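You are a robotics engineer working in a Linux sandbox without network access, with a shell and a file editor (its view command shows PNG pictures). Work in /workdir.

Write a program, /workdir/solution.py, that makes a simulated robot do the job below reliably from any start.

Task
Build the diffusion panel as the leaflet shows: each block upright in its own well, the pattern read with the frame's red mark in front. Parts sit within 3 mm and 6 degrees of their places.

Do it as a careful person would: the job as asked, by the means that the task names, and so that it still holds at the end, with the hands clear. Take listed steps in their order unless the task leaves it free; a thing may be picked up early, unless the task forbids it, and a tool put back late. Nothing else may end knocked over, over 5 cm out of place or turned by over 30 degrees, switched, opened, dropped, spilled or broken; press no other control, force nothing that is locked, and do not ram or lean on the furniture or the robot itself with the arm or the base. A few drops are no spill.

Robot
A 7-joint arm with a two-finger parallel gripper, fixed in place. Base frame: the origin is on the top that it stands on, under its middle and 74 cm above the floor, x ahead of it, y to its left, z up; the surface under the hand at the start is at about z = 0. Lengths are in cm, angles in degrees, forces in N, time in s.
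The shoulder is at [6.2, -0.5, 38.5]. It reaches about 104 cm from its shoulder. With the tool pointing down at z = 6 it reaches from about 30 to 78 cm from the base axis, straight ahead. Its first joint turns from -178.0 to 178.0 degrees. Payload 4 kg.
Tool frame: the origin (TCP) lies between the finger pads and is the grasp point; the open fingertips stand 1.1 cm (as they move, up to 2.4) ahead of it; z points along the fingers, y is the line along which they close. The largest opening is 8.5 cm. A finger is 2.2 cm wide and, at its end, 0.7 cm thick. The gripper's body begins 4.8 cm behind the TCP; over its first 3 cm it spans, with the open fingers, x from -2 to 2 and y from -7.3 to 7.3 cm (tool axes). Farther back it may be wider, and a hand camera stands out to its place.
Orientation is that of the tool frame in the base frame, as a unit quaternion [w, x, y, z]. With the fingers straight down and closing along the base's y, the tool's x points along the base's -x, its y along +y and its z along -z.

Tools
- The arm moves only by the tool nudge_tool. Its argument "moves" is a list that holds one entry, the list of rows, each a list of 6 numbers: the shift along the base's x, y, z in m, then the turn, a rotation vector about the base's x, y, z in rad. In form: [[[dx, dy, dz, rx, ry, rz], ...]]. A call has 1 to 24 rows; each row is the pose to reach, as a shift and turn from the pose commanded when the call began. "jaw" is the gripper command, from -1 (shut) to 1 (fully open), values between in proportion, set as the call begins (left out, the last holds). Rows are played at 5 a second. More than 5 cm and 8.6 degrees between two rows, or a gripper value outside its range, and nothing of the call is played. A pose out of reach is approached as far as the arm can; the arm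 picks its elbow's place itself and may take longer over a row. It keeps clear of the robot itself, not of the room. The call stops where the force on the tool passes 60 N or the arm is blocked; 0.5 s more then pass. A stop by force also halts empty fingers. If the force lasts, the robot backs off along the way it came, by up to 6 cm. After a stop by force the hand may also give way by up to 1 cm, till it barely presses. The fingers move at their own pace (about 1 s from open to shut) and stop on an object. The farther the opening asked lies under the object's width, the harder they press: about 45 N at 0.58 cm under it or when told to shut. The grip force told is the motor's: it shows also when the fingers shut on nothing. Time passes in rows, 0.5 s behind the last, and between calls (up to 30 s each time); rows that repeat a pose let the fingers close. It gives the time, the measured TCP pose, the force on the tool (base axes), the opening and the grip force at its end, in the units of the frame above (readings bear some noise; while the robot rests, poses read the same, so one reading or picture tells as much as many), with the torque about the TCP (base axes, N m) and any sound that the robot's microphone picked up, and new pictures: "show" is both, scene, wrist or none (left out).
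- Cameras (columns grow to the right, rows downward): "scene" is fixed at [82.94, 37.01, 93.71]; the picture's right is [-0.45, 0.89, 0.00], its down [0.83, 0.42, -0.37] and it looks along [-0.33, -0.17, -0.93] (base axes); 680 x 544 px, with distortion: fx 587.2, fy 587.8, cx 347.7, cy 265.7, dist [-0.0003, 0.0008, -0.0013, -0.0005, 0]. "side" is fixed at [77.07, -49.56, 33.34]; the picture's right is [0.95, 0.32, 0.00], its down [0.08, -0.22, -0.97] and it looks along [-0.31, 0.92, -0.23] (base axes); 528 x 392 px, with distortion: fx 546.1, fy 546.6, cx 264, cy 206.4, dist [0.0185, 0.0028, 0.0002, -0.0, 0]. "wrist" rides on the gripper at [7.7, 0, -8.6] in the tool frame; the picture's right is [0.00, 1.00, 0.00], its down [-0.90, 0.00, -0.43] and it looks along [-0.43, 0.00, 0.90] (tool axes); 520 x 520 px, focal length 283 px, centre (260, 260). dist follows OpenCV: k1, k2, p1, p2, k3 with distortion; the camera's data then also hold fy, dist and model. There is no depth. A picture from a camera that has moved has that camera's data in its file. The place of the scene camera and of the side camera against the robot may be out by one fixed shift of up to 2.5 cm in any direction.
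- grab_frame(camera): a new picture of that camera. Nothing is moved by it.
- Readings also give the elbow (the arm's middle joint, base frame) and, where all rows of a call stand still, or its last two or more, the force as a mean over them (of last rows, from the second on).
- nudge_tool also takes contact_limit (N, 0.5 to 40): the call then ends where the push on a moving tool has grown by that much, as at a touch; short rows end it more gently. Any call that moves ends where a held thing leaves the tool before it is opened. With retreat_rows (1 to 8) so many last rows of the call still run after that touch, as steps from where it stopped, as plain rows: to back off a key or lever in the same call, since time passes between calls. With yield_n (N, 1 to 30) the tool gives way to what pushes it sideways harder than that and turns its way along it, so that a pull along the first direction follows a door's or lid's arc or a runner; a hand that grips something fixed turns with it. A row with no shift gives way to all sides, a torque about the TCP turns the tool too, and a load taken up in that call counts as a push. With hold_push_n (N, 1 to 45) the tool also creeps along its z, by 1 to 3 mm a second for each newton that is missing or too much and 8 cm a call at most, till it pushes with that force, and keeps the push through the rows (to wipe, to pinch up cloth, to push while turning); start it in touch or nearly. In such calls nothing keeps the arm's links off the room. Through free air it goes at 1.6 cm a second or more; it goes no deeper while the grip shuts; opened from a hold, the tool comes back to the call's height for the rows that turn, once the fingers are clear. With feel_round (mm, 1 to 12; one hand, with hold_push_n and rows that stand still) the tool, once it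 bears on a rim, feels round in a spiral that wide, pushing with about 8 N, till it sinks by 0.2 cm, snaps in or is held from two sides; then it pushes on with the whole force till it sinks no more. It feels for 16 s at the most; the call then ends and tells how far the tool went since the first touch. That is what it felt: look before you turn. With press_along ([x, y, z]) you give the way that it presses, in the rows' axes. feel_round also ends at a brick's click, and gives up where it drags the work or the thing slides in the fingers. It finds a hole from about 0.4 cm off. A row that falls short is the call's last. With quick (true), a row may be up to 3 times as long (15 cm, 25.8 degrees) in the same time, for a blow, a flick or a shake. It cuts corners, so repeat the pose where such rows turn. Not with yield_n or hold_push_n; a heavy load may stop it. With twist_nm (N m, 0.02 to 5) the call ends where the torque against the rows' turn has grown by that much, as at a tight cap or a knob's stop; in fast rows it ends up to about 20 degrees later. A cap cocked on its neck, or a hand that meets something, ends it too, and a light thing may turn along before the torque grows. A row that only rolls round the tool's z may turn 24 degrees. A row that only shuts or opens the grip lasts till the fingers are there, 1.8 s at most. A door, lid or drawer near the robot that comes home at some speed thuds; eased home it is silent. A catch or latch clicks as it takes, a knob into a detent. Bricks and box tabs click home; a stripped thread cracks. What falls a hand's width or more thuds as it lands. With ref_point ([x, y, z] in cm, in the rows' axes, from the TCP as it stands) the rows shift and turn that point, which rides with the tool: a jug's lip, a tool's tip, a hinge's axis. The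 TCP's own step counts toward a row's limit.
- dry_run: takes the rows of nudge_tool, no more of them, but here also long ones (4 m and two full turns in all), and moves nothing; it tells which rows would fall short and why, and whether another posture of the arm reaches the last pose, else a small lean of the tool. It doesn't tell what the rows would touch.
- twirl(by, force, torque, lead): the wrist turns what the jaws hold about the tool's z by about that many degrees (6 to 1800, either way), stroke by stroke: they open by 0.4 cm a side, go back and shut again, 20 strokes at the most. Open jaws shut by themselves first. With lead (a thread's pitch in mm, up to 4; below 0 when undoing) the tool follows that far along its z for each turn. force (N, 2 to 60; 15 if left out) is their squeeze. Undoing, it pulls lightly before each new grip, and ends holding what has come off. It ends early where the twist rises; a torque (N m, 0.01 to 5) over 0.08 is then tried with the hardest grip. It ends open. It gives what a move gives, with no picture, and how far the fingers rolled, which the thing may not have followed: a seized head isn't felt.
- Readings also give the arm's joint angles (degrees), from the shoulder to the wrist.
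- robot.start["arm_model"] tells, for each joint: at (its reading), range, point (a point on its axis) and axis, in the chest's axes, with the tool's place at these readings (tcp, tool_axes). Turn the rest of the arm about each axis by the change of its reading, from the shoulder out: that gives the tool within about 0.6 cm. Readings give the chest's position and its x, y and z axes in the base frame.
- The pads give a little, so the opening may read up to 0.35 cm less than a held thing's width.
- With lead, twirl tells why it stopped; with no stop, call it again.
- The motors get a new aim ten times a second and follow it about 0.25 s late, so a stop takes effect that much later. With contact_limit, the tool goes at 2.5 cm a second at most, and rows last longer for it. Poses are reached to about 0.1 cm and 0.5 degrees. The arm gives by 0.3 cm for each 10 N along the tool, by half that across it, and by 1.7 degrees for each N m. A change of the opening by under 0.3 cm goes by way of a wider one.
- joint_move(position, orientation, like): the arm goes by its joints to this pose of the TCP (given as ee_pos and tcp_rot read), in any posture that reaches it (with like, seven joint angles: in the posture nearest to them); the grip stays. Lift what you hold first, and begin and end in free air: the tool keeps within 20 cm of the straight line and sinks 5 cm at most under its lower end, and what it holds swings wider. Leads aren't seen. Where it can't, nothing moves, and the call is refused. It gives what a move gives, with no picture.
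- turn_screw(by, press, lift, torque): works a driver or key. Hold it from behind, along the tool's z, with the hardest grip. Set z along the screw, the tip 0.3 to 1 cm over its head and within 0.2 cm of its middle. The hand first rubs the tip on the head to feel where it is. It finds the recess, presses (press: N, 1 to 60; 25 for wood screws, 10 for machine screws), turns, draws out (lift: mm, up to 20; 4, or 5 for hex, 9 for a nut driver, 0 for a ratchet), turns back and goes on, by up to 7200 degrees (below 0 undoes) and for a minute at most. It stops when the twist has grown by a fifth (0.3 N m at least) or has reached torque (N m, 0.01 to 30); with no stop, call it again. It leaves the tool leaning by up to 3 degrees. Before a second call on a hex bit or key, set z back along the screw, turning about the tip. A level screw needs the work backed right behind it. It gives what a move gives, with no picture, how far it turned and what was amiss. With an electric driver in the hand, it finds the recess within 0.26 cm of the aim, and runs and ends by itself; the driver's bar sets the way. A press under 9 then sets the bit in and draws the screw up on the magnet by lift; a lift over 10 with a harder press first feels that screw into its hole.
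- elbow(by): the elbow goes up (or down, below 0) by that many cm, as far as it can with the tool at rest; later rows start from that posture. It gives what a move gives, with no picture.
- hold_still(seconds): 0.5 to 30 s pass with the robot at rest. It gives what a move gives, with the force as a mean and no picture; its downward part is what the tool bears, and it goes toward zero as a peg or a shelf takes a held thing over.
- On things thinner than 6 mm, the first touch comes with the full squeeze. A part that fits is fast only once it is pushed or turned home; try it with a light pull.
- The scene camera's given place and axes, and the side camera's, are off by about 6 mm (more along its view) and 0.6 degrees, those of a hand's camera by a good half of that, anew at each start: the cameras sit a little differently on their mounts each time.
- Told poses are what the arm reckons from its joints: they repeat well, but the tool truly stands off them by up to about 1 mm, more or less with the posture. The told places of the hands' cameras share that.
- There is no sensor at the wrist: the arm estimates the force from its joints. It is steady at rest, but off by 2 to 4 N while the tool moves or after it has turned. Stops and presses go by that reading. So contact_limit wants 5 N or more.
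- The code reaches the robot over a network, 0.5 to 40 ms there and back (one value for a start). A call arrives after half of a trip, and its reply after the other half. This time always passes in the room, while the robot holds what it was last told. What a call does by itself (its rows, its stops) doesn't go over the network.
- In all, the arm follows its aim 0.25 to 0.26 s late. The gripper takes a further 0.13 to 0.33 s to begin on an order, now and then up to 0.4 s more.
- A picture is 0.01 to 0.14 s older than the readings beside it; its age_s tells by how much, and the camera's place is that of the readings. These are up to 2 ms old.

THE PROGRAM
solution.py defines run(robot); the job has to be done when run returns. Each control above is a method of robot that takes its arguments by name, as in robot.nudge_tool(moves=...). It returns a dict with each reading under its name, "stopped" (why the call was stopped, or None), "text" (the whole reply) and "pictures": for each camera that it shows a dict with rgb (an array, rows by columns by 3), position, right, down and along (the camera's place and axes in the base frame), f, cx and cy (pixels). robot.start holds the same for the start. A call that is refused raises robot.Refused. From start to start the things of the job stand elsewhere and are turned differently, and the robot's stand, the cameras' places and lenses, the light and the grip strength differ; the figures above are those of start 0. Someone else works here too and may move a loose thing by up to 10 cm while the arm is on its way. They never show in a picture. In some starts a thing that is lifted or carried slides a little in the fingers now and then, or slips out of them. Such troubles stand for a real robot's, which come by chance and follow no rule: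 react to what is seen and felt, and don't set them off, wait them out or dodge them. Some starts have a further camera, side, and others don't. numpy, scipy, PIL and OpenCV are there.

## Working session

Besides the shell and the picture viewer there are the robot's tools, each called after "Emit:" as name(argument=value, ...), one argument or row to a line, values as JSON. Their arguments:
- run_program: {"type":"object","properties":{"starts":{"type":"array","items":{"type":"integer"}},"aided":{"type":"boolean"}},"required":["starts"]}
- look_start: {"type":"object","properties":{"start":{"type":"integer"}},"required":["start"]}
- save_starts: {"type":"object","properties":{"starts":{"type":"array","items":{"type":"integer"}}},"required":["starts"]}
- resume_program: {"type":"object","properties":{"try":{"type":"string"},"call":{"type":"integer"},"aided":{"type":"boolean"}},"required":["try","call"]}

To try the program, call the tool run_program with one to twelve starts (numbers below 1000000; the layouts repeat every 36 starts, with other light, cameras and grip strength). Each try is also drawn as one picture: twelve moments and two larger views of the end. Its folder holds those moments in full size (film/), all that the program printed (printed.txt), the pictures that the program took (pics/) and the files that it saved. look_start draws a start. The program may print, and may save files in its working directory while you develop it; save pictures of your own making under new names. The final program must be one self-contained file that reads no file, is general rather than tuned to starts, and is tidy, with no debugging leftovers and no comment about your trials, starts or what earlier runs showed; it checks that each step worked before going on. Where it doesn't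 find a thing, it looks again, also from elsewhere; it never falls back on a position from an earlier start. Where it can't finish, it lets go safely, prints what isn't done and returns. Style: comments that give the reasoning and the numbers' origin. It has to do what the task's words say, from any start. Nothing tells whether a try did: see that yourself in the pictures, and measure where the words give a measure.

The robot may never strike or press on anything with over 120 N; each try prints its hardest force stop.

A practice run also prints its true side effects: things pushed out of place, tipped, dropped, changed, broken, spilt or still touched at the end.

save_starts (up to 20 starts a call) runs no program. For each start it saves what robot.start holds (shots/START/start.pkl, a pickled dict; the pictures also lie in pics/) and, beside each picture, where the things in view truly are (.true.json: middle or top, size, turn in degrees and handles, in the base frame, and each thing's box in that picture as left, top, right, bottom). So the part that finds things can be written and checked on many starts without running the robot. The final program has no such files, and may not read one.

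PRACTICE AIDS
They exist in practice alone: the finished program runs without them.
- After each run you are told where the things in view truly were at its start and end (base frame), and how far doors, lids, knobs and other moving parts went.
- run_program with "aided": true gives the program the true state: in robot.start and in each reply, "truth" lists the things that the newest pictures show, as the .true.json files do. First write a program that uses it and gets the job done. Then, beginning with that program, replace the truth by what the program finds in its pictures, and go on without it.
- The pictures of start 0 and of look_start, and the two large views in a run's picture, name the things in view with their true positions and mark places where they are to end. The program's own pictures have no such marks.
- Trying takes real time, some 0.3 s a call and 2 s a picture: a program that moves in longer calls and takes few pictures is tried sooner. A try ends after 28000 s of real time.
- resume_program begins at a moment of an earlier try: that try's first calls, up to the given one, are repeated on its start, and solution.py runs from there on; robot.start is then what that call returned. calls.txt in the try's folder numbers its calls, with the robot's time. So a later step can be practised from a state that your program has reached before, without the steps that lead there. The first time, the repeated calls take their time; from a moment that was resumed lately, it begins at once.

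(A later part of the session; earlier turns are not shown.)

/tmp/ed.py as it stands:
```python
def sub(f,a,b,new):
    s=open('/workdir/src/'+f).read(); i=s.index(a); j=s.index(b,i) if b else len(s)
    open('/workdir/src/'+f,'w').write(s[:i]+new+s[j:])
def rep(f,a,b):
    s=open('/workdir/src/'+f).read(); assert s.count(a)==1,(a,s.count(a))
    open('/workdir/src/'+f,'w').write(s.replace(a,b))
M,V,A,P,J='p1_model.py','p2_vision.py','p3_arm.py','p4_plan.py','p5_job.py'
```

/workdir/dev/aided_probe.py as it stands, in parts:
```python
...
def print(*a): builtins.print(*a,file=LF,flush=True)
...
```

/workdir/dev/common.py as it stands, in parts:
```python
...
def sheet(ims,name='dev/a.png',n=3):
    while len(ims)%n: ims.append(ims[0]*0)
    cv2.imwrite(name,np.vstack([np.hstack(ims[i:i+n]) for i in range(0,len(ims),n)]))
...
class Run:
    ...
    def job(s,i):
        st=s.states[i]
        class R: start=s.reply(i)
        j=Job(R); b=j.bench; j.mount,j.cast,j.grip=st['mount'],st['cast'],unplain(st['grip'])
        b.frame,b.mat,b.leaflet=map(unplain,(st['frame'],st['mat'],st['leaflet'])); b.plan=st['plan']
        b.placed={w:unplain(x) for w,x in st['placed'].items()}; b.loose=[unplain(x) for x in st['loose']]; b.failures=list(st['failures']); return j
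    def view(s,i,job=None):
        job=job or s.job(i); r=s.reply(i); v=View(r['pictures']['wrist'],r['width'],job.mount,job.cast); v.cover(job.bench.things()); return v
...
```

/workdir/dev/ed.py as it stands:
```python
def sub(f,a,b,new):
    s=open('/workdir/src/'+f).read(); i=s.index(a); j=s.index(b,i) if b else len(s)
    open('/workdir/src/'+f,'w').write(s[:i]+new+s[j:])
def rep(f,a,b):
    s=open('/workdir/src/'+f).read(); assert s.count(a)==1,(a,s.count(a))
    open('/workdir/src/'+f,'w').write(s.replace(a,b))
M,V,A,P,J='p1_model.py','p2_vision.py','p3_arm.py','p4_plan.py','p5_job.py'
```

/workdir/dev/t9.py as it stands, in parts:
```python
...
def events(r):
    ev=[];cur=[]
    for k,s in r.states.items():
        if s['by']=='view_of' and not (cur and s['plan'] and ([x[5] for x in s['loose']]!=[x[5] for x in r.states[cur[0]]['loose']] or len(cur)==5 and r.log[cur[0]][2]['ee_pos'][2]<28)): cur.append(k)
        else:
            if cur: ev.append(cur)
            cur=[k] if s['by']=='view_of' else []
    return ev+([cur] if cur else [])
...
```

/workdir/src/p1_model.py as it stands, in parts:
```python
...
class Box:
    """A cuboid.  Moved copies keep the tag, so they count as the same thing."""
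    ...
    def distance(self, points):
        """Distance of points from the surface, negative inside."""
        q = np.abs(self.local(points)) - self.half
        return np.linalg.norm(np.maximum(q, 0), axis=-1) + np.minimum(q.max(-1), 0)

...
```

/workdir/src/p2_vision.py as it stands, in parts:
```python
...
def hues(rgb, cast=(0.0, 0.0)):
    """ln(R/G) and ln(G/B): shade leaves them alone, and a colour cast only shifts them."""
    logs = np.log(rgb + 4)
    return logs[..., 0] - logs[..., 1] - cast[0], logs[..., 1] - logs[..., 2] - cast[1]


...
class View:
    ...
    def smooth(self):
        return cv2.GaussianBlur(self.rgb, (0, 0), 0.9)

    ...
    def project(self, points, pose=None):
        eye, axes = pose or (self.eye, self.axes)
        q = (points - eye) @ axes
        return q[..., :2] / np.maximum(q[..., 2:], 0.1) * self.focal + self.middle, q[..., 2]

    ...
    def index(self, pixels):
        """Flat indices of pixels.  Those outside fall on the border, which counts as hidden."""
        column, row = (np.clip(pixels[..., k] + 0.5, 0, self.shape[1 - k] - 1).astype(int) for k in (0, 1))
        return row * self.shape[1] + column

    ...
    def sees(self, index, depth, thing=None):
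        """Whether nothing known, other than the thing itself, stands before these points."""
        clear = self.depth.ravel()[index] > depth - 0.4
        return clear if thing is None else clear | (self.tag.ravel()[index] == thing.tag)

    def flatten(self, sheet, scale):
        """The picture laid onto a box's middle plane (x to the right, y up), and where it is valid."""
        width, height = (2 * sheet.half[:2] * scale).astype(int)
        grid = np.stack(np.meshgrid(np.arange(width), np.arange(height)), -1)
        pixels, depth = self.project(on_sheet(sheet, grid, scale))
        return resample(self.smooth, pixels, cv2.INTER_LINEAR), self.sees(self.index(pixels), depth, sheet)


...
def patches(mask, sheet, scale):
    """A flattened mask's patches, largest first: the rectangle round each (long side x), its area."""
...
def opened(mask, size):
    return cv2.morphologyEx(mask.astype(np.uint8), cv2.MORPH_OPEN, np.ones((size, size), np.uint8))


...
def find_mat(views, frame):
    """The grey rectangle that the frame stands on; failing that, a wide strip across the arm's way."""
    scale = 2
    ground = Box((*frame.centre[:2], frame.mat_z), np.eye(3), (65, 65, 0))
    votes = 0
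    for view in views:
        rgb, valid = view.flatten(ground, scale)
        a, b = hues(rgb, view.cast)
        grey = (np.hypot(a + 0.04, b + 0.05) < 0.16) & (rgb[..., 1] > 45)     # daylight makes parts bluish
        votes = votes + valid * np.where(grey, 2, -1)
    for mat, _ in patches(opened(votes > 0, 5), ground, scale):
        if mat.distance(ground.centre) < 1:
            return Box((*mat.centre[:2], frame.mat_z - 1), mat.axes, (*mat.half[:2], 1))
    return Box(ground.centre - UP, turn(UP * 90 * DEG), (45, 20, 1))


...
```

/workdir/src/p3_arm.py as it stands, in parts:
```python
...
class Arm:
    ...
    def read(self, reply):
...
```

```bash
cd /workdir && cat src/p3_arm.py src/p4_plan.py
```

```text
# ------------------------------------------------------------------------------------------ arm

SHOULDER_AT = np.array([6.0, 0.0, 38.5])
HAND_LENGTH = 31.0          # from the wrist's joint to the TCP
ARM_BENT, ARM_STRETCHED = 26.5, 71.5    # from the shoulder to the wrist's joint, each 2 cm within its limit
FULLY_OPEN = 8.5
ROWS_PER_CALL, ROW_TURN = 24, 7.5 * DEG


def posed(points, pose):
    return points @ pose[1].T + pose[0]


def holding(block, grip):
    """The tool's pose when a block that sits in it as `grip` is at this place."""
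    axes = block.axes @ grip.axes.T
    return block.centre - axes @ grip.centre, axes


def raised(pose, height):
    """The pose so much higher.  The way runs along the pads, so they don't rub on a leaning block."""
    position, axes = pose
    way = UP - axes[:, 1] * axes[2, 1]
    return position + way * height / way[2], axes


def arm_span(pose):
    return pose[0] - HAND_LENGTH * pose[1][:, 2] - SHOULDER_AT


def attitude(pose):
    """The tool's swing away from straight down, as a rotation vector, and its heading."""
    swing = unit(np.cross(pose[1][:, 2], UP)) * tilt(pose[1])
    return swing, bearing(turn(-swing) @ pose[1][:, 0])


def roll(pose):
    """The last joint's angle, roughly: the heading against the arm's own direction."""
    return wrap(attitude(pose)[1] - bearing(arm_span(pose)))


def in_reach(pose):
    """The last joint goes to 175 degrees, and a leaning tool uses some of that up."""
    return (ARM_BENT < np.linalg.norm(arm_span(pose)) < ARM_STRETCHED
            and abs(roll(pose)) + tilt(pose[1]) < 160 * DEG)


def reachable(pose):
    """The pose, moved level towards the robot or away from it as far as it takes to reach it."""
    span = arm_span(pose)
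    out = np.hypot(*span[:2])
    # Right over the shoulder the first joint would have to whirl, so the wrist keeps 15 cm from there.
    least, most = np.sqrt(np.maximum(np.square([ARM_BENT, ARM_STRETCHED]) - span[2] ** 2, 15 ** 2))
    return pose[0] + level(bearing(span)) * (np.clip(out, least, most) - out), pose[1]


class Arm:
    """`pose` is where the tool is measured to be, `aim` where it was told to be; rows start from that."""

    def __init__(self, robot):
        self.robot = robot
        self.read(robot.start)
        self.aim = self.pose

    def read(self, reply):
        self.pictures = reply.get("pictures") or {}
        self.opening, self.stopped = reply["width"], reply["stopped"]
        self.last_joint, self.elbow = reply["joint angles"][-1] * DEG, np.array(reply["elbow"])
        if "wrist" in self.pictures:
            self.pose = tool_pose(self.pictures["wrist"])
        else:
            self.pose = np.array(reply["ee_pos"]), Rotation.from_quat(np.roll(reply["tcp_rot"], -1)).as_matrix()

    def line(self, start, goal, step):
        """Poses from start to goal.  The hand turns the way round that its last joint allows."""
        (swing_a, heading_a), (swing_b, heading_b) = attitude(start), attitude(goal)
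        joint_turn = roll(goal) - self.last_joint
        spin = wrap(heading_b - heading_a)
        if abs(spin) > 10 * DEG:
            spin = joint_turn + wrap(spin - joint_turn)
        count = int(max(np.linalg.norm(goal[0] - start[0]) / step,
                        (abs(spin) + np.linalg.norm(swing_b - swing_a)) / ROW_TURN)) + 1
        return [(start[0] + s * (goal[0] - start[0]),
                 turn(swing_a + s * (swing_b - swing_a)) @ pointing_down(heading_a + s * spin))
                for s in np.arange(1, count + 1) / count]

    def follow(self, poses, opening=None, show="none", **limits):
        """Go through the poses, and tell whether the tool got to the last."""
        poses = list(poses) + [poses[-1]]       # a row of rest, as pictures are older than readings
        if opening is not None:
            limits["jaw"] = 2 * min(opening, FULLY_OPEN) / FULLY_OPEN - 1
        while poses:
            part, poses = poses[:ROWS_PER_CALL], poses[ROWS_PER_CALL:]
            position, axes = self.aim
            rows = [np.r_[(p - position) / 100, turn_vector(a @ axes.T)].tolist() for p, a in part]
            self.read(self.robot.nudge_tool(moves=[rows], show="none" if poses else show, **limits))
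            if not self.track_aim(part[-1]):
                return False
        return True

    def track_aim(self, goal):
        """Work out the aim after a call, and tell whether it is the goal."""
        position, axes = goal
        if self.stopped:        # the aim stays on its line, as far as the tool got
            way = unit(goal[0] - self.aim[0])
            position = position + way * ((self.pose[0] - position) @ way)
        shift, rotation = self.pose[0] - position, turn_vector(self.pose[1] @ axes.T)
        on_course = np.linalg.norm(shift) < 0.5 and np.linalg.norm(rotation) < 2 * DEG
        # The tool settles anywhere within 0.5 mm of its aim, so readings only correct that by degrees.
        trust = 1 if not on_course else 0.25 if "wrist" in self.pictures and not self.stopped else 0
        self.aim = position + trust * shift, turn(turn_vector(turn(trust * rotation) @ axes))
        return on_course and not self.stopped

    def go(self, goal, step, **options):
        return self.follow(self.line(self.aim, goal, step), **options)

    def feel_in(self, width):
        """Press the held block lightly on a rim and feel round, so many cm wide, until it sinks."""
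        self.read(self.robot.nudge_tool(moves=[[[0.0] * 6] * 3], hold_push_n=8, feel_round=10 * width,
                                        press_along=[0, 0, -1]))
        self.aim = self.pose

    def raise_elbow(self):
        """Passing through a straight wrist swings the elbow out; the reach is reckoned with it up."""
        outward = level(bearing(arm_span(self.pose)))
        if abs(np.cross(outward, self.elbow - SHOULDER_AT)[2]) > 12:
            self.read(self.robot.elbow(by=30))
            self.track_aim(self.aim)

    def set_opening(self, opening):
        """The fingers begin up to 0.7 s late, so opening is waited for; shutting waits by itself."""
        self.follow([self.aim], opening)
        for _ in range(3):
            if self.opening > opening - 0.3:
                break
            self.follow([self.aim])

    def picture(self, camera="wrist"):
        """The picture that came with the last move, if the tool was then at rest; else a new one."""
        if self.stopped or camera not in self.pictures:
            self.follow([self.aim], show="wrist" if camera == "wrist" else "both")
        return self.pictures.pop(camera, None) or self.robot.grab_frame(camera=camera)["pictures"][camera]


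# ------------------------------------------------------------------------------------- planning

STEEPEST = 62 * DEG         # beyond this lean the wrist comes down among the blocks
RELEASE_GAP = 0.9           # how much the fingers open to let go
# How deep the fingers take a block, and what that costs.  A block stands 2 cm above the frame or
# the next shorter kind, and no finger fits the 0.5 cm between two blocks: 1.6 always has room.
GRIP_DEPTHS = ((2.7, 0.0), (1.6, 0.4), (1.1, 2.0), (0.8, 3.0))
GRIP_GAPS = ((1.6, 0.0), (0.8, 0.8))        # how much wider than the block they come, and the cost

Goal = namedtuple("Goal", "block well")
Move = namedtuple("Move", "cost block pose opening goal")


def width_in(grip):
    """A block's width between the pads, from its pose in the tool frame."""
    return round(2 * np.abs(grip.axes[1]) @ grip.half, 1)


def grasps(block):
    """Ways to take a block, as (cost, pose, width): square to its upper face or leaning about the pads' normal."""
    for u, y, down in (block.axes @ CUBE_TURNS).transpose(0, 2, 1):
        length, width, height = 2 * np.abs(np.array([u, y, down]) @ block.axes) @ block.half
        if -down[2] < abs(u[2]) or abs(y[2]) > 0.72 or width > FULLY_OPEN - 1:
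            continue
        places = (0, length / 2 - 1.5, 1.5 - length / 2) if length > 4.5 else (0,)
        for pitch, place, (depth, cost) in itertools.product(np.arange(-60, 61, 15) * DEG, places, GRIP_DEPTHS):
            axes = np.stack([u, y, down], 1) @ turn([0, pitch, 0])
            # A leaning pad, 2.2 wide, goes as deep with its lower corner, and is centred on the block.
            tip = (block.centre + down * (depth - 1.1 * abs(np.sin(pitch)) - height / 2)
                   + u * (place + np.clip(depth / 2 * np.tan(pitch), -1, 1)))
            pose = tip - axes[:, 2] * tip_reach(width), axes
            if tilt(axes) < STEEPEST:
                yield cost + 0.2 * abs(place) + 0.3 * max(width - SIDE, 0), pose, round(width, 1)


class Bench:
    """What is known to be on the table, and what can be done with it next."""

    def __init__(self):
        self.frame = self.mat = self.leaflet = None
        self.plan = {}          # well: the kind that belongs there
        self.placed = {}        # well: its block, in the frame's axes
        self.loose = []
        self.failures = []      # tool poses at which something went wrong

    def seated(self):
        return [block.carried(self.frame.centre, self.frame.axes) for block in self.placed.values()]

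    def things(self, but=None):
        boxes = [self.frame, self.leaflet] + self.seated() + self.loose
        return [box for box in boxes if box and not (but and box.tag == but.tag)]

    def obstacles(self, but=None):
        return self.things(but) + ([self.mat] if self.mat else [])

    def solids(self):
        """What a block can rest on and can't be in.  The mat's edge is known to about 1 cm."""
        mat = Box(self.mat.centre, self.mat.axes, self.mat.half - [1, 1, 0])
        return [mat, self.leaflet] + self.frame.parts() + self.seated() + self.loose

    def empty_wells(self, kind):
        return [well for well in self.plan if self.plan[well] == kind and well not in self.placed]

    def strays(self):
        """The loose blocks that don't stand on the mat, the uppermost first."""
        return sorted((b for b in self.loose if not b.stands_on(self.frame.mat_z)), key=lambda b: -b.centre[2])

    def remove(self, block):
        self.loose = [b for b in self.loose if b.tag != block.tag]
        self.placed = {well: b for well, b in self.placed.items() if b.tag != block.tag}

    def add(self, block):
        """Note where a block is.  Upright and down on a well's floor, it can only be in its place."""
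        self.remove(block)
        for well in self.empty_wells(block.kind):
            seat = self.frame.seat(well, block)
            off = seat.centre - block.centre
            if np.hypot(*off[:2]) < 0.6 and abs(off[2]) < 0.3 and angle_between(seat.axes, block.axes) < 10 * DEG:
                self.placed[well] = seat.relative_to(self.frame.centre, self.frame.axes)
                return
        self.loose.append(block)

    def free_spots(self, block, shunned=None):
        """Roomy places on the mat, near the block, well away from the edges and from `shunned`."""
        ticks = [np.arange(-h + 4, h - 4, 1.5) for h in self.mat.half[:2]]
        grid = np.stack(np.meshgrid(*ticks, self.mat.half[2] + 2), -1).reshape(-1, 3)
        spots = self.mat.world(grid)
        room = np.min([box.distance(spots) for box in self.things(but=block)], 0)
        inland = (self.mat.half - np.abs(grid))[:, :2].min(1)
        merit = (np.minimum(room, 7) + 0.4 * np.minimum(inland, 9) - 0.04 * np.linalg.norm(spots - block.centre, axis=1)
                 - 0.3 * np.maximum(np.linalg.norm((spots - SHOULDER_AT)[:, :2], axis=1) - 58, 0))
        chosen = []
        for k in np.argsort(-merit):
            if (room[k] > 4 and not (shunned and shunned.distance(spots[k]) < 12)
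                    and all(np.linalg.norm(spots[k] - other) > 5 for other in chosen)):
                chosen.append(spots[k])
        return chosen[:12]

    def well_goals(self, block):
        return [Goal(self.frame.seat(well, block), well) for well in self.empty_wells(block.kind)]

    def standing_goals(self, block, shunned=None):
        return [Goal(block.at(spot, turn(UP * yaw * DEG) @ self.mat.axes).flat_on(self.frame.mat_z), None)
                for spot in self.free_spots(block, shunned) for yaw in (0, 45)]

    def lying_goals(self, block):
        """Places to lay a block down from which it can then be stood up."""
        laid = (block.at((*spot[:2], self.frame.mat_z + SIDE / 2), self.mat.axes @ turn([0, 90 * DEG, 0]))
                for spot in self.free_spots(block))
        handy = (Goal(b, None) for b in laid if self.plan_move(b, self.standing_goals(b)))
        return list(itertools.islice(handy, 2))

    def awkwardness(self, pose):
        """The cost of a pose: least with the hand upright, the camera outward, and no failure there."""
        failed = sum(np.linalg.norm(pose[0] - p) < 2 and angle_between(pose[1], a) < 10 * DEG for p, a in self.failures)
        return tilt(pose[1]) / (15 * DEG) + tilt(pose[1]) ** 2 + 0.3 * abs(attitude(pose)[1]) + 1.5 * failed

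    def tightness(self, pose, openings, block):
        """The cost of the hand's way down to a pose and up again; infinite if there is no way."""
        if not (in_reach(pose) and in_reach(raised(pose, 10))):
            return np.inf
        obstacles, least = self.obstacles(but=block), 0.7
        for height, opening in itertools.product((0, 2, 4, 7), openings):
            least = clearance(posed(hand_skin(opening), raised(pose, height)), obstacles, least)
            if least < 0.15:
                return np.inf
        return 3 * (0.7 - least)

    def plan_release(self, grip, width, goals):
        """The first goal that can be served with this grip, as (cost, goal, pose); else None."""
        for goal in goals:
            poses = [holding(goal.block.at(goal.block.centre, axes), grip) for axes in goal.block.axes @ BLOCK_TURNS]
            steepest = 47 * DEG if goal.well else STEEPEST
            offers = [(self.awkwardness(pose) + self.tightness(pose, (width, width + RELEASE_GAP), grip), goal, pose)
                      for pose in poses if -pose[1][2, 2] > np.cos(steepest)]
            best = min(offers, key=lambda offer: offer[0], default=[np.inf])
            if best[0] < np.inf:
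                return best
        return None

    def plan_move(self, block, goals):
        """The cheapest way to take this block to one of the goals; None if there is none."""
        best = Move(np.inf, *[None] * 4)
        options = [(cost + self.awkwardness(pose), pose, width) for cost, pose, width in grasps(block)]
        for cost, pose, width in sorted(options, key=lambda option: option[0]):
            if cost >= best.cost:
                break
            grip = block.relative_to(*pose)
            # What lies between the pads must not run into the palm or the camera.
            core = Box(grip.centre, grip.axes, grip.half - np.abs(grip.axes[1]))
            if core.distance(hand_skin(width)).min() < 0.3:
                continue
            extra, gap = min((price + self.tightness(pose, (width + gap, width), block), gap) for gap, price in GRIP_GAPS)
            release = cost + extra < best.cost and self.plan_release(grip, width, goals)
            if release and cost + extra + release[0] < best.cost:
                best = Move(cost + extra + release[0], block, pose, min(width + gap, FULLY_OPEN), release[1])
        return best if best.block else None

    def make_room(self, block):
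        """A move that takes one of the block's neighbours out of the hand's way: a near and tall one."""
        def gap(other):
            return block.distance(other.skin(1.0)).min()

        near = [b for b in self.things(but=block) if b.kind >= 0 and gap(b) < 6 and b.top() > block.top() - 1.5]
        for other in sorted(near, key=lambda b: gap(b) - 0.1 * b.top()):
            move = self.plan_move(other, self.standing_goals(other, shunned=block))
            if move:
                return move
        return None

    def possible_moves(self):
        """Moves in the order in which they are wanted; None for each that can't be made."""
        strays = self.strays()
        for block in strays:
            yield self.plan_move(block, self.standing_goals(block))
            yield self.plan_move(block, self.lying_goals(block))
        yield from map(self.make_room, strays)
        for kind in range(len(KINDS)):
            blocks = [b for b in self.loose if b.kind == kind and b not in strays and self.empty_wells(kind)]
            moves = filter(None, (self.plan_move(b, self.well_goals(b)) for b in blocks))
            yield min(moves, key=lambda move: move.cost, default=None)
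            for block in blocks:    # either the block or its well is hemmed in
                is_free = self.plan_move(block, self.standing_goals(block))
                yield self.make_room(self.well_goals(block)[0].block if is_free else block)
```

```bash
cd /workdir && cat src/p5_job.py; cat dev/t10.py dev/common.py
```

```text
# -------------------------------------------------------------------------------------- the job

HIGH = 33.0                 # a height of the TCP at which the hand clears even an upright A3 sheet
BERTH = 2.0                 # what the hand and its load keep from everything as they travel
TOUCH = 7.0                 # N; the arm's sense of force is off by up to 4 N as it moves
OVER_RIM = 0.35             # how far over its well a block is lined up
FEEL = 0.4                  # how wide to feel for a well; the neighbours stand 0.5 off
FOOT_SHADE = 0.03           # the shade under a block's rounded foot makes it look so much farther off
MOST_MOVES = 70             # twenty blocks, and plenty for mishaps


class Job:
    def __init__(self, robot):
        self.arm, self.bench = Arm(robot), Bench()
        self.mount, self.cast = np.zeros(6), (0.0, 0.0)
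        self.grip = None        # the held block, in the tool frame
        self.attempt = None     # the tool's pose that the present step is after
        self.queried = set()    # tags of the blocks that have once been looked for on a suspicion

    # Moving about

    def held(self):
        return self.grip and self.grip.carried(*self.arm.pose)

    def body(self, opening=None):
        """Points over the hand and its load, with the fingers as they are and as they will be."""
        parts = [hand_skin(round(min(w, FULLY_OPEN), 1)) for w in (self.arm.opening, opening) if w is not None]
        return np.vstack(parts + ([self.grip.skin(0.9)] if self.grip else []))

    def is_free(self, body, pose, berth=BERTH):
        """An empty hand also stays above the tallest block, wherever someone may have put it."""
        points = posed(body, pose)
        if self.bench.leaflet is None:
            return pose[0][2] > HIGH - 3
        lowest = self.bench.frame.mat_z + (FRAME_SIZE[2] if self.grip else max(LENGTHS)) + berth / 2
        return points[:, 2].min() > lowest and clearance(points, self.bench.obstacles(), berth) >= berth

    def clear_above(self, pose, opening=None, berth=BERTH):
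        body = self.body(opening)
        for height in np.arange(0, 40, 0.5):
            if self.is_free(body, reachable(raised(pose, height)), berth):
                break
        return reachable(raised(pose, height))

    def travel(self, goal, opening=None, show="wrist"):
        """Up, across at the least height that is safe, and down to the first free pose over the goal."""
        arm, body = self.arm, self.body(opening)
        goal = self.clear_above(goal, opening)
        step = 2.5 if self.grip else 3.5
        start = self.clear_above(arm.aim, opening)
        for z in np.arange(min(start[0][2], goal[0][2]), 50, 1.5):
            up, over = (reachable(raised(pose, max(z - pose[0][2], 0))) for pose in (start, goal))
            across = [reachable(pose) for pose in arm.line(up, over, step)]
            if all(self.is_free(body, pose, 0.9 * BERTH) for pose in across):
                break
        # The arm rounds corners unless it rests in them; the fingers move only once they are clear.
        rise = arm.line(arm.aim, start, 2.0) + arm.line(start, up, step)
        arrived = np.linalg.norm(up[0] - arm.aim[0]) < 0.3 or arm.follow(rise)
        self.check_load()
        if not self.grip:
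            arm.raise_elbow()
        arrived = arrived and arm.follow(across + arm.line(over, goal, step), opening, show)
        self.check_load()
        return arrived

    def travel_to(self, pose, opening=None):
        if not self.travel(pose, opening):
            raise Trouble(f"the hand didn't get there ({self.arm.stopped or 'out of reach'})", pose[0])

    def check_load(self):
        if self.grip and self.arm.opening < width_in(self.grip) - 0.5:
            block, width = self.held(), width_in(self.grip)
            self.grip = self.attempt = None
            self.arm.set_opening(width)
            raise Trouble(f"the {KINDS[block.kind]} block has left the fingers", block.centre)

    def lower(self, pose):
        """Feel the way to a pose among the blocks."""
        arrived = self.arm.go(pose, 0.5, contact_limit=TOUCH + 1, show="wrist")
        self.check_load()
        if not arrived:
            raise Trouble("the way down wasn't free", pose[0])

    # Looking

    def view(self):
        view = View(self.arm.picture(), self.arm.opening, self.mount, self.cast)
        view.cover(self.bench.things())
        return view

    def view_of(self, target, distance, heading=0.0, pitch=0.0):
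        """Look at a place.  It is put 8 degrees off the tool's axis, clear of the fingers in the picture."""
        axes = pointing_down(heading, pitch)
        eye = np.array([*target[:2], TABLE_Z + 3]) - distance * axes @ turn([0, -8 * DEG, 0])[:, 2]
        self.travel((eye - axes @ CAMERA_AT, axes), None if self.grip else FULLY_OPEN)
        view = self.view()
        if self.grip:
            view.hand.append(Box(self.held().centre, self.held().axes, self.grip.half + 0.3))
        return view

    def views_along(self, area, offset=0.0):
        """Views from a row of places along an area, about 14 cm apart, `offset` from its middle line."""
        span = max(area.half[0] - 7, 14)
        places = [area.world([s, offset, 0]) for s in np.linspace(-span, span, int(span / 7) + 2)]
        places.sort(key=lambda p: (p - area.centre) @ (area.centre - self.arm.pose[0]))
        return [self.view_of(place - [3, 0, 0], 37) for place in places]

    def views_round(self, place):
        """Views of a place from both sides, from before and behind it, and from above."""
        return [self.view_of(place + [0, side, 0], 27, pitch=pitch * DEG)
                for side, pitch in ((-10, 0), (0, -20), (10, 0), (0, 25), (0, 5))]

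    def spot_frame(self):
        """A rough place of the frame and its mat, from the scene camera or else from a sweep of the hand's."""
        for azimuth in np.array([0, 40, 80, -40, -80, 0]) * DEG:
            for view in (View(self.arm.picture("scene")), self.view()):
                frame = find_frame(view)
                if frame:
                    view.cast = colour_cast(view, frame)
                    return frame, find_mat([view], frame)
            self.travel((45 * level(azimuth) + UP * HIGH, pointing_down(azimuth, 15 * DEG)), show="both")
        raise Trouble("the frame is nowhere to be seen")

    def get_bearings(self):
        """Find the frame, the mat and the leaflet, and calibrate the hand camera."""
        bench = self.bench = Bench()
        rough, mat = self.spot_frame()
        views = self.views_along(mat)
        views.sort(key=lambda view: np.linalg.norm(view.eye - rough.centre))
        bench.frame = frame = next(filter(None, map(find_frame, views)), None)
        if frame is None:
            raise Trouble("the hand camera doesn't show the frame")
        self.cast = colour_cast(views[0], frame)
        views = [view.adjusted(self.mount, self.cast) for view in views]
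        bench.leaflet = find_leaflet(views, frame)
        if bench.leaflet is None:
            views += [self.view_of(frame.centre, 42, heading * DEG) for heading in (-60, 0, 60)]
            bench.leaflet = find_leaflet(views, frame)
        if bench.leaflet is None:
            raise Trouble("the leaflet is nowhere to be seen")
        close = [self.view_of(frame.centre, 26, heading * DEG, pitch * DEG)
                 for heading, pitch in ((90, 0), (0, -22), (0, 25), (-80, 0))]
        result = calibrate(views + close, frame)
        if result is None:
            raise Trouble("the views of the frame disagree")
        self.mount, bench.frame = result
        views = [view.adjusted(self.mount, self.cast) for view in views + close]
        bench.leaflet = find_leaflet(views, frame) or bench.leaflet
        for view in views:
            view.cover(bench.things())
        bench.mat = find_mat(views, bench.frame)
        self.read_leaflet()
        self.take_stock(views)

    def read_leaflet(self):
        """Look down on the page from over its foot, where no block hides it, until two readings agree."""
        leaflet, readings = self.bench.leaflet, []
        facing = bearing(leaflet.axes[:, 2])
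        for height, along in itertools.product((23, 30), (13, 10, 16, 3, -3, -10, -15)):
            foot = leaflet.world([along, -leaflet.half[1], 0])
            self.travel((foot + 3 * level(facing) + height * UP, pointing_down(facing)))
            reading = read_plan(self.view(), leaflet)
            if reading and reading in readings:
                self.bench.plan = reading
                return
            readings.append(reading)
        raise Trouble("the leaflet's plan can't be read")

    def missing(self):
        """How many blocks of each kind the plan needs beyond those that are known."""
        known = [box.kind for box in self.bench.things() + [self.grip] if box]
        return [list(self.bench.plan.values()).count(kind) - known.count(kind) for kind in range(len(KINDS))]

    def cover(self, views):
        for view in views:
            view.cover(self.bench.things())

    def search(self, views, least_credit=SURE):
        """Search the views for missing blocks; each that is found explains why parts of others are hidden."""
        bench = self.bench
        for standing in (True, False):
            found = True
            while found and max(self.missing()) > 0:
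                self.cover(views)
                found = find_blocks(views, self.missing(), bench.mat, bench.solids(), standing, least_credit)
                for block in found:
                    bench.add(block)

    def take_stock(self, views):
        """Bring what is known in line with these views."""
        bench = self.bench
        self.cover(views)
        if support(bench.frame, views)[1] > 150:
            bench.frame = follow_frame(views, bench.frame, list(bench.placed.values()), bench.loose)
            self.cover(views)
        for block in list(bench.loose):
            if is_in_view(block, views) and (block in bench.strays() or credit(block, views) < 0.85):
                bench.remove(block)
                belief, block = locate(block, views, bench.solids())
                if belief > 0.72:
                    bench.add(block)
        self.search(views)
        # Deep between tall ones a block is hard to see.  Unless it turns up elsewhere, it is still there.
        for block in bench.seated():
            if is_in_view(block, views) and credit(block, views) < 0.3:
                wanted = [kind == block.kind for kind in range(len(KINDS))]
                for other in find_blocks(views, wanted, bench.mat, bench.solids(), False, SURE):
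                    bench.remove(block)
                    bench.add(other)

    def look_over(self, place):
        """Look round a place; if a block is then missing, over the whole mat, and then along its edges.

        Only when it is nowhere to be seen clearly is a doubtful sighting taken for it.
        """
        mat = self.bench.mat
        rounds = [self.views_round(place)]
        self.take_stock(rounds[0])
        for margin, offset in ((0, 0), (8, -mat.half[1]), (8, mat.half[1])):
            if max(self.missing()) > 0:
                rounds.append(self.views_along(Box(mat.centre, mat.axes, mat.half + margin), offset))
                self.take_stock(rounds[-1])
        for views in rounds:
            self.search(views, BELIEVED)

    def watch(self, view):
        """Notice a loose block that has gone from its place, as it may now stand in the hand's way."""
        for block in self.bench.loose:
            if block.tag not in self.queried and is_gone(block, view):
                self.queried.add(block.tag)
                raise Trouble(f"one of the {KINDS[block.kind]} blocks has gone from its place", block.centre)

    def confirm(self, block):
        """See that a block is still where it is thought to be, and measure it more closely."""
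        view = self.view()
        play = STANDING if block.stands_on(self.bench.frame.mat_z) else 0.05 * ANYHOW
        fitted = fit(block, [view], play, (6, 3, 2))
        view.cover(self.bench.things(but=block) + [fitted])
        belief = credit(fitted, [view], 1.5)
        if belief is not None and belief < BELIEVED:
            raise Trouble(f"the {KINDS[block.kind]} block isn't where it was", block.centre)
        self.bench.add(fitted)
        self.watch(view)
        return fitted

    def measure_load(self):
        """Measure the held block and the frame in one picture, so that the camera's errors cancel."""
        bench, view = self.bench, self.view()
        self.check_load()
        block = find_held(view, self.held())
        if block:
            self.grip = block.relative_to(*self.arm.pose)
        if np.all(np.abs(bench.frame.local(self.held().centre)[:2]) < bench.frame.half[:2]):
            view.cover([self.held()], afresh=False)
            frame = fit(bench.frame, [view], np.array([0.1, 0.1, 0, 0, 0, 0.004]))
            share, count = support(frame, [view])
            if share > 0.5:
                bench.frame = frame
            elif count > 40:
                raise Trouble("the frame isn't where it was", frame.centre)

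    # Handling blocks

    def pick(self, move):
        """Come down in stages with a look before each, as the block may be moved at any time."""
        block, pose, grip = move.block, move.pose, move.block.relative_to(*move.pose)
        self.attempt = pose
        self.travel_to(pose, move.opening)
        over_top = block.top() + 0.7 - min(pad.carried(*pose).bottom() for pad in hand_boxes(move.opening)[:2])
        for height in (over_top, 0, 0, 0):
            block = self.confirm(block)
            pose = holding(block, grip)
            if np.linalg.norm(pose[0] - self.arm.pose[0]) < 0.15:
                break
            if not height or self.arm.pose[0][2] > pose[0][2] + height + 1:
                self.lower(raised(pose, height))
        else:
            raise Trouble(f"the fingers don't line up with the {KINDS[block.kind]} block", block.centre)
        # The pads centre the block and square it up; the rest stays as it was seen.
        grip = grip.at(block.relative_to(*self.arm.pose).centre * [1, 0, 1] + [FOOT_SHADE, 0, 0], grip.axes)
        self.arm.set_opening(0)
        if abs(self.arm.opening - width_in(grip)) > 0.4:
            self.arm.set_opening(move.opening)
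            self.bench.remove(block)
            raise Trouble(f"the fingers didn't close on the {KINDS[block.kind]} block", block.centre)
        self.bench.remove(block)
        self.grip, self.attempt = grip, None

    def seated_pose(self, well):
        return holding(self.bench.frame.seat(well, self.held()), self.grip)

    def line_up(self, well):
        """Bring the held block upright and square to just over its well, and measure it there."""
        for _ in range(4):
            arrived = self.arm.go(raised(self.seated_pose(well), WELL_DEPTH + OVER_RIM), 0.5,
                                  contact_limit=TOUCH + 1, show="wrist")
            self.measure_load()
            # A block that has slid down the pads meets the rim early; any other touch is a surprise.
            if not arrived and self.held().bottom() > self.bench.frame.top() + 0.5:
                raise Trouble("something is in the way over the well", self.held().centre)
            position, axes = raised(self.seated_pose(well), WELL_DEPTH + OVER_RIM)
            if np.linalg.norm(position - self.arm.aim[0]) < 0.25 and angle_between(axes, self.arm.aim[1]) < DEG:
                return

    def is_sunk(self):
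        """Whether the foot is seen well below the rim; on it, the rounded edges let it sink 0.2."""
        self.measure_load()
        return self.bench.frame.top() - self.held().bottom() > 0.6 * WELL_DEPTH

    def insert(self, well):
        """Let the block down into its well; if it lands on the rim, feel for the opening."""
        arm = self.arm
        for _ in range(3):
            self.line_up(well)
            seated = self.seated_pose(well)
            over = raised(seated, WELL_DEPTH + OVER_RIM)
            arrived = arm.follow([over, over] + arm.line(over, seated, 0.2), contact_limit=TOUCH, show="wrist")
            if self.is_sunk():
                return
            if not arrived:
                arm.feel_in(FEEL)
                if self.is_sunk():
                    return
            arm.go(raised(arm.aim, 0.6), 0.5)
        raise Trouble("the block won't go into its well", self.held().centre)

    def set_down(self, goal):
        """Let the held block down on the mat, the last bit slowly and a little past the touch."""
        self.lower(raised(holding(goal.turned_like(self.held()), self.grip), 1.0))
        self.measure_load()
        pose = holding(goal.turned_like(self.held()), self.grip)
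        self.arm.go(raised(pose, 0.6), 0.5)
        self.arm.go(raised(pose, -0.15), 0.2, contact_limit=TOUCH)
        if self.held().bottom() > self.bench.frame.mat_z + 0.5:
            raise Trouble("the block doesn't get down to the mat", goal.centre)

    def deliver(self, goals):
        """Take the held block to the first of these goals that it can reach, let go, and check it."""
        bench, width = self.bench, width_in(self.grip)
        release = bench.plan_release(self.grip, width, goals)
        if release is None:
            raise Trouble("there is nowhere to put the held block", self.held().centre)
        _, goal, self.attempt = release
        self.travel_to(self.attempt)
        self.measure_load()
        if goal.well:
            # The way down between the neighbours has 0.5 cm a side: first get right over the well.
            seated = self.seated_pose(goal.well)
            self.arm.go(raised(seated, self.arm.aim[0][2] - seated[0][2]), 1.0)
            self.insert(goal.well)
            block = bench.frame.seat(goal.well, self.held())
        else:
            self.set_down(goal.block)
            block = goal.block.at((*self.held().centre[:2], goal.block.centre[2]), goal.block.axes)
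        self.grip = self.attempt = None
        self.arm.set_opening(width + RELEASE_GAP)
        bench.loose.append(block)
        self.arm.go(self.clear_above(self.arm.aim), 1.5, show="wrist")
        self.confirm(block)

    def any_goals(self):
        """Where a held block can go if it can't go where it was meant to."""
        yield from self.bench.standing_goals(self.held())
        yield from self.bench.lying_goals(self.held())

    def build(self):
        bench, look_at, checked, goals = self.bench, None, False, []
        if max(self.missing()) > 0:
            look_at = bench.frame.centre
        for _ in range(MOST_MOVES):
            try:
                if look_at is not None:
                    place, look_at = look_at, None
                    self.look_over(place)
                if self.grip:
                    again, goals = bench.well_goals(self.held()) if goals and goals[0].well else [], []
                    self.deliver(itertools.chain(again, self.any_goals()))
                    continue
                move = next(filter(None, bench.possible_moves()), None)
                if move is None:
                    if checked:
                        return
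                    look_at, checked = bench.frame.centre, True
                    continue
                checked, goals = False, [move.goal]
                self.pick(move)
                self.deliver(itertools.chain(goals, self.any_goals()))
                if bench.strays():  # what leaned on the block may have shifted
                    look_at = move.block.centre
            except Trouble as trouble:
                print(f"Looking again, as {trouble}.")
                if self.attempt:
                    bench.failures.append(self.attempt)
                look_at, self.attempt = trouble.near, None

    def finish(self):
        """Put down what is still held, gently, and take the hand clear."""
        if self.grip:
            self.arm.go(raised(self.arm.pose, TABLE_Z - self.held().bottom()), 0.4, contact_limit=TOUCH)
            self.arm.set_opening(self.arm.opening + RELEASE_GAP)
            self.grip = None
        self.arm.go(reachable(raised(self.arm.pose, max(HIGH - self.arm.pose[0][2], 0))), 2.5)


def run(robot):
    job = Job(robot)
    try:
        for _ in range(3):
            try:
                job.get_bearings()
                break
            except Trouble as trouble:
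                print(f"Starting over, as {trouble}.")
        if job.bench.plan:
            job.build()
    except robot.Refused as refusal:
        print(f"The robot refused a move: {refusal}")
    job.finish()
    empty = [well for well in Frame.wells if well not in job.bench.placed]
    if empty:
        print(f"Not done: no block in the wells {empty} (row from the back, column from the left).")
    else:
        print("The panel is built.")
__name__='x'; exec(open('/workdir/dev/t9.py').read())
r=Run('010_start35'); ev=events(r)[0]; j=r.job(30); 
b=Block(2,[53.64,-3.87,4.35],turn(UP*-62*DEG))
def px(v,p):
    u,d=v.project(np.array(p)); i=v.index(u); return v.smooth.reshape(-1,3)[i].astype(int),v.colours.reshape(4,-1)[:,i]
for k in ev[:5]:
    v=r.view(k,j); print(k,*px(v,b.world([0,0,3.5])),'frame',*px(v,j.bench.frame.world([-11,0,1.25])),'table',*px(v,[45,-18,0]),'cream',*px(v,[52.3,9,3.9]))
import inspect
src=open('/workdir/src/p2_vision.py').read(); f=src[src.index('def find_mat'):src.index('def calibrate')]
D=[]
for n in ['010_start%d'%s for s in (0,3,5,9,28,35)]+['008_start%d'%s for s in (1,17,21)]:
    r=Run(n); j=r.job(min(k for k,s in r.states.items() if s['plan'])); j.bench.loose=[]; D.append(([r.view(k,j) for k in events(r)[0]],j.bench.frame))
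S=[]
for p in sorted(glob.glob('/workdir/shots/*/start.pkl')):
    v=View(pickle.load(open(p,'rb'))['pictures']['scene']); fr=find_frame(v)
    if fr: v.cast=colour_cast(v,fr); S.append(([v],fr))
for th,lo in ((0.1,50),):
    exec(f.replace('< 0.1)',f'< {th})').replace('> 50',f'> {lo}'))
    print(th,np.array([find_mat(*d).half[:2] for d in D]).T); h=np.array([find_mat(*d).half[:2] for d in S]); print(len(h),np.sort(h,0)[[0,1,2,3,-3,-2,-1]].T)
import sys,pickle,glob,json,time,cv2,numpy as np
np.set_printoptions(suppress=True,linewidth=200,precision=2)
exec(''.join(open(f).read() for f in sorted(glob.glob('/workdir/src/p*.py'))))
def draw(view,boxes,s=1,col=(255,0,255)):
    im=cv2.resize(view.rgb[:,:,::-1].astype('u1'),None,fx=s,fy=s,interpolation=cv2.INTER_CUBIC)
    for b in boxes:
        for al,a,c in zip(EDGE_ALONG,EDGE_FACE_A,EDGE_FACE_B):
            u,d=view.project(b.world(np.array([a+c+al,a+c-al])*b.half))
            e=b.local(view.eye)
            if d.min()>1 and (e@a>b.half@abs(a) or e@c>b.half@abs(c)):
                u=((u+.5)*s-.5)*16
                cv2.line(im,tuple(u[0].astype(int).tolist()),tuple(u[1].astype(int).tolist()),col,1,cv2.LINE_AA,4)
    return im
def sheet(ims,name='dev/a.png',n=3):
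    while len(ims)%n: ims.append(ims[0]*0)
    cv2.imwrite(name,np.vstack([np.hstack(ims[i:i+n]) for i in range(0,len(ims),n)]))
def unplain(p):
    if not p: return None
    n,k,c,a,h,t=p
    b=Block(k,c,a) if n=='Block' else Frame(c,a) if n=='Frame' else Leaflet(c,a) if abs(h[2]-.2)<1e-6 else Box(c,a,h)
    b.tag=t+100000; return b
def picmap(d,log):
    out={}
    for k in ('wrist','scene','side'):
        fs=sorted(glob.glob(f'{d}/pics/*_{k}.png'),key=lambda f:int(f.split('/')[-1].split('_')[0]))
        out.update({(i,k):f for i,f in zip([i for i,l in enumerate(log) if k in l[2]['pictures']],fs)})
    return out
class Run:
    def __init__(s,name):
        s.dir=glob.glob(f'/workdir/runs/{name}')[0]; s.log=pickle.load(open(s.dir+'/log.pkl','rb')); s.pm=picmap(s.dir,s.log); s.states=pickle.load(open(s.dir+'/states.pkl','rb'))
    def reply(s,i):
        r=dict(s.log[i][2]); r['pictures']={k:dict(p,rgb=cv2.imread(s.pm[i,k])[:,:,::-1]) for k,p in r['pictures'].items()}; return r
    def job(s,i):
        st=s.states[i]
        class R: start=s.reply(i)
        j=Job(R); b=j.bench; j.mount,j.cast,j.grip=st['mount'],st['cast'],unplain(st['grip'])
        b.frame,b.mat,b.leaflet=map(unplain,(st['frame'],st['mat'],st['leaflet'])); b.plan=st['plan']
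        b.placed={w:unplain(x) for w,x in st['placed'].items()}; b.loose=[unplain(x) for x in st['loose']]; b.failures=list(st['failures']); return j
    def view(s,i,job=None):
        job=job or s.job(i); r=s.reply(i); v=View(r['pictures']['wrist'],r['width'],job.mount,job.cast); v.cover(job.bench.things()); return v
    def truth(s,i):
        while 'truth' not in s.log[i][2] or not s.log[i][2]['pictures']: i-=1
        return s.log[i][2]['truth']
```

```bash
cd /workdir && cat dev/t9.py; cat > dev/t11.py <<'E'
__name__='x'; exec(open('/workdir/dev/t9.py').read())
ims=[]
for n in ['010_start5','010_start35']:
    r=Run(n); j=r.job(min(k for k,s in r.states.items() if s['plan'])); j.bench.loose=[]
    views=[r.view(k,j) for k in events(r)[0]]; frame=j.bench.frame
    ground = Box((*frame.centre[:2], frame.mat_z), np.eye(3), (65, 65, 0))
    print(n,j.cast,frame.centre)
    for v in views:
        rgb,valid=v.flatten(ground,2); ims.append((rgb*valid[...,None])[:,:,::-1].astype('u1'))
        out=[]
        for y in range(-10,66,8):
            u,d=v.project(np.array([45.,y,0.9])); i=v.index(u)
            if v.sees(i,d):
                c=v.smooth.reshape(-1,3)[i]; out.append(f'{y}:({hues(c,v.cast)[0]:.2f},{hues(c,v.cast)[1]:.2f},{c[1]:.0f})')
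        print(' '.join(out))
sheet(ims,n=6)
E
python3 dev/t11.py | cut -c1-250
```

```text
exec(open('/workdir/dev/common.py').read())
def B(b): return f'{"CTOB"[b.kind]}{b.centre} l{b.lean/DEG:.0f}'
def events(r):
    ev=[];cur=[]
    for k,s in r.states.items():
        if s['by']=='view_of' and not (cur and s['plan'] and ([x[5] for x in s['loose']]!=[x[5] for x in r.states[cur[0]]['loose']] or len(cur)==5 and r.log[cur[0]][2]['ee_pos'][2]<28)): cur.append(k)
        else:
            if cur: ev.append(cur)
            cur=[k] if s['by']=='view_of' else []
    return ev+([cur] if cur else [])
def stock(r,ev):
    if r.states[ev[0]]['plan']: j=r.job(ev[0])
    else: j=r.job(min(k for k,s in r.states.items() if s['plan'])); j.bench.loose=[]
    views=[r.view(k,j) for k in ev]
    if j.grip:
        for v in views: h=j.grip.carried(*v.tool); v.hand.append(Box(h.centre,h.axes,h.half+.3))
    n0=len(j.bench.placed); t=time.time(); j.take_stock(views); t=time.time()-t
    known=j.bench.things()[2:]+([j.grip.carried(*views[-1].tool)] if j.grip else []); bad=[]
    for x in {tuple(x['centre']):x for k in (ev[-1:] if j.grip else ev) for x in r.log[k][2].get('truth',[]) if x['name']=='panel block'}.values():
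        b=min(known,key=lambda b:np.linalg.norm(b.centre-x['centre']))
        if np.linalg.norm(b.centre-x['centre'])>0.35 or abs(b.lean/DEG-min(x['tilt'],180-x['tilt']))>4: bad.append((x['centre'],x['tilt'],B(b)))
    print(r.dir[14:],ev[0],len(ev),f'{t:.0f}s',j.missing(),n0,len(j.bench.placed),[B(b) for b in j.bench.strays()],bad or '',flush=True)
    return j,views
if __name__=='__main__':
    for spec in sys.argv[1:]:
        n,*lim=spec.split(':'); r=Run(n)
        for ev in events(r):
            if len(ev)>=4 and (not lim or int(lim[0])<=ev[0]<=int(lim[-1])):
                j,views=stock(r,ev)
                if len(lim)==1: sheet([draw(v,j.bench.obstacles()) for v in views[:6]]); print(j.bench.frame.centre,j.bench.mat.centre,j.bench.mat.half,r.truth(ev[0])[0])
010_start5 (np.float32(0.018638134), np.float32(0.0052018166)) [47.19 27.28  2.17]
-10:(-0.01,-0.01,142) -2:(0.01,0.01,72) 6:(0.59,0.89,91) 14:(0.01,-0.00,81)
-10:(0.33,0.26,71) -2:(0.02,0.01,70) 6:(0.03,0.02,43) 14:(0.00,-0.01,92)
-2:(0.53,0.73,115) 6:(-0.47,0.05,122) 14:(0.00,-0.00,100) 46:(-0.42,0.05,71) 54:(0.57,0.86,77)
6:(-0.48,0.04,120) 46:(-0.64,0.04,106) 54:(0.58,0.79,93) 62:(0.43,0.40,38)
46:(0.03,0.00,61) 54:(0.55,0.62,89) 62:(0.34,0.26,52)
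-10:(0.48,0.39,19) -2:(0.59,0.86,38) 6:(-0.49,0.04,115) 14:(0.11,0.15,112)
6:(-0.68,0.00,100) 14:(0.03,0.01,105) 46:(-0.67,0.04,95)
6:(-0.50,0.04,127) 14:(-0.00,-0.01,106) 46:(0.03,-0.00,71)
46:(0.01,0.09,38) 54:(0.59,0.92,61) 62:(0.61,0.90,70)
010_start35 (np.float32(0.061136484), np.float32(0.116448164)) [48.74 26.24  2.1 ]
38:(0.06,0.02,77) 46:(0.01,0.01,120) 54:(0.18,0.07,62) 62:(0.33,0.27,94)
38:(0.06,0.03,66) 46:(-0.07,0.02,111) 54:(0.55,0.82,124) 62:(0.37,0.36,57)
-2:(0.59,0.72,68) 6:(-0.43,0.05,194) 46:(-0.64,0.04,126) 54:(0.56,0.82,94) 62:(0.40,0.43,39)
-10:(0.30,0.25,112) -2:(0.24,0.60,186) 6:(-0.01,-0.01,171) 46:(-0.64,0.04,150)
-10:(0.01,-0.01,221) -2:(0.30,0.27,73) 6:(0.01,0.01,138)
-10:(0.11,0.47,215) -2:(0.58,0.74,85) 6:(-0.40,0.05,223)
6:(-0.69,-0.02,154) 46:(-0.78,-0.04,170)
6:(-0.39,0.04,245) 46:(-0.36,0.03,158)
46:(-0.65,0.04,141) 54:(0.58,0.86,93) 62:(0.55,0.87,119)
```

View /workdir/dev/a.png

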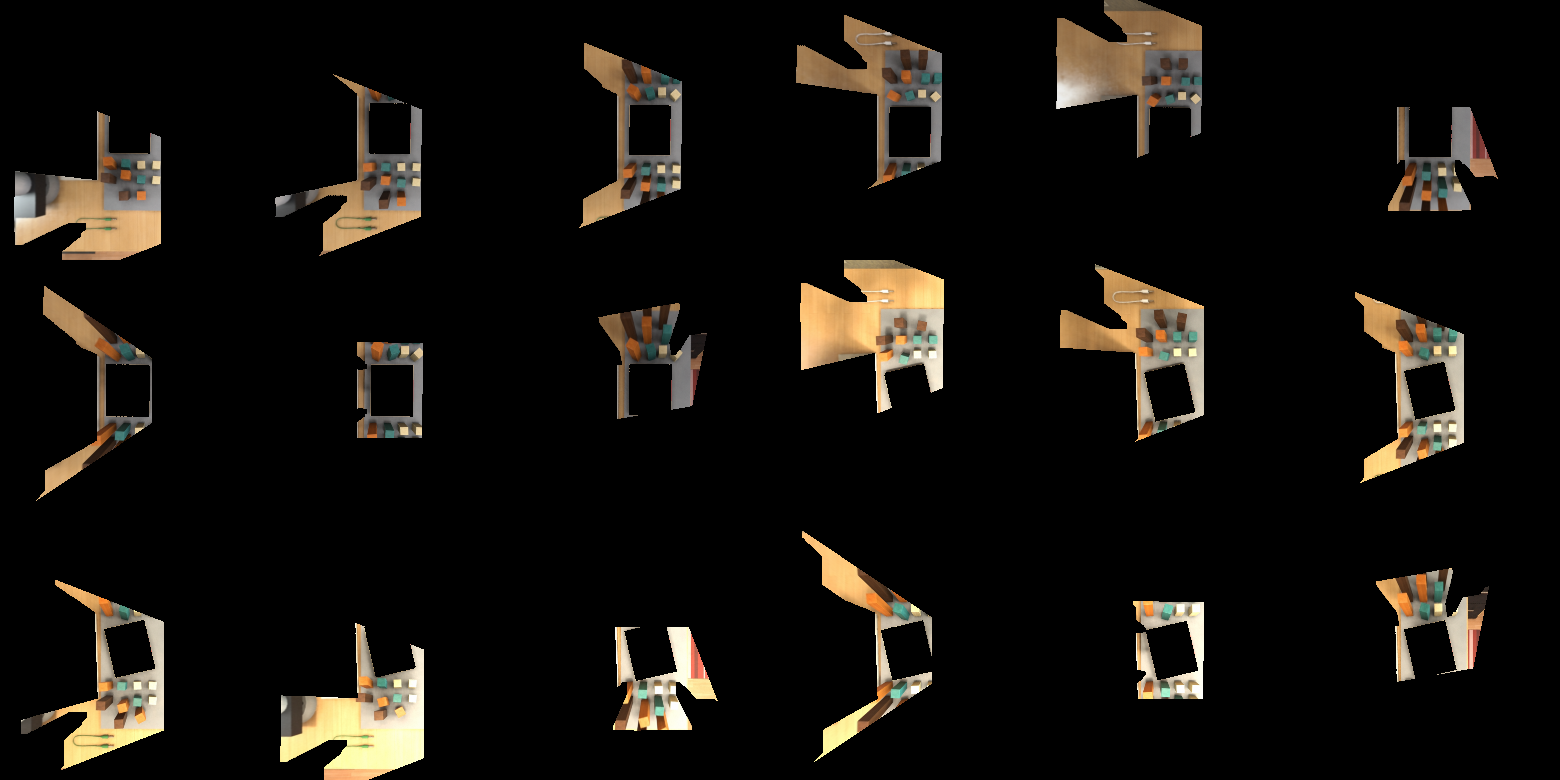

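```bash
cd /workdir && python3 - <<'E'
exec(open('dev/ed.py').read())
sub(V,'        a, b = hues(rgb, view.cast)\n        grey = (np.hypot(a + 0.04','        if mat.distance(ground.centre)','''        grey = (np.hypot(*hues(rgb, view.cast)) < 0.12) & (rgb[..., 1] > 45)
        votes = votes + valid * np.where(grey, 2, -1)
    # A row of blocks with its shade can cut the grey in two, so gaps of up to 8 cm are bridged.
    whole = cv2.morphologyEx(opened(votes > 0, 5), cv2.MORPH_CLOSE, np.ones((8 * scale + 1,) * 2, np.uint8))
    for mat, _ in patches(whole, ground, scale):
''')
s=open('dev/t10.py').read()
s=s[:s.index("r=Run('010_start35')")]+s[s.index('import inspect'):]
s=s.replace("((0.1,50),)","((0.1,45),(0.12,45),(0.14,35))").replace("'< 0.1)'","'< 0.12)'").replace("'> 50'","'> 45'")
open('dev/t10.py','w').write(s)
E
python3 dev/t10.py
```

```text
0.1 [[39.5  39.5  39.63 39.5  39.76 41.5  39.5  39.5  39.5 ]
 [16.   16.   16.28 16.   16.46 17.25 16.   16.   16.25]]
36 [[39.5  39.5  39.5  39.5  52.   52.   52.02]
 [16.   16.   16.25 16.25 42.46 42.5  42.86]]
0.12 [[39.5  39.5  39.77 39.5  39.77 47.   39.5  39.5  39.5 ]
 [16.   16.   16.32 16.   16.46 17.25 16.   16.   16.25]]
36 [[39.5  39.61 39.62 39.62 52.   52.   52.  ]
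 [29.94 32.25 34.3  34.69 42.51 42.62 42.86]]
0.14 [[39.75 39.5  39.78 39.5  39.91 47.5  39.5  39.5  39.75]
 [16.   16.   16.42 16.   16.64 17.5  16.   16.   16.25]]
36 [[39.75 39.77 39.77 39.81 52.   52.   52.03]
 [29.95 32.5  34.73 34.83 42.55 42.72 42.87]]
```

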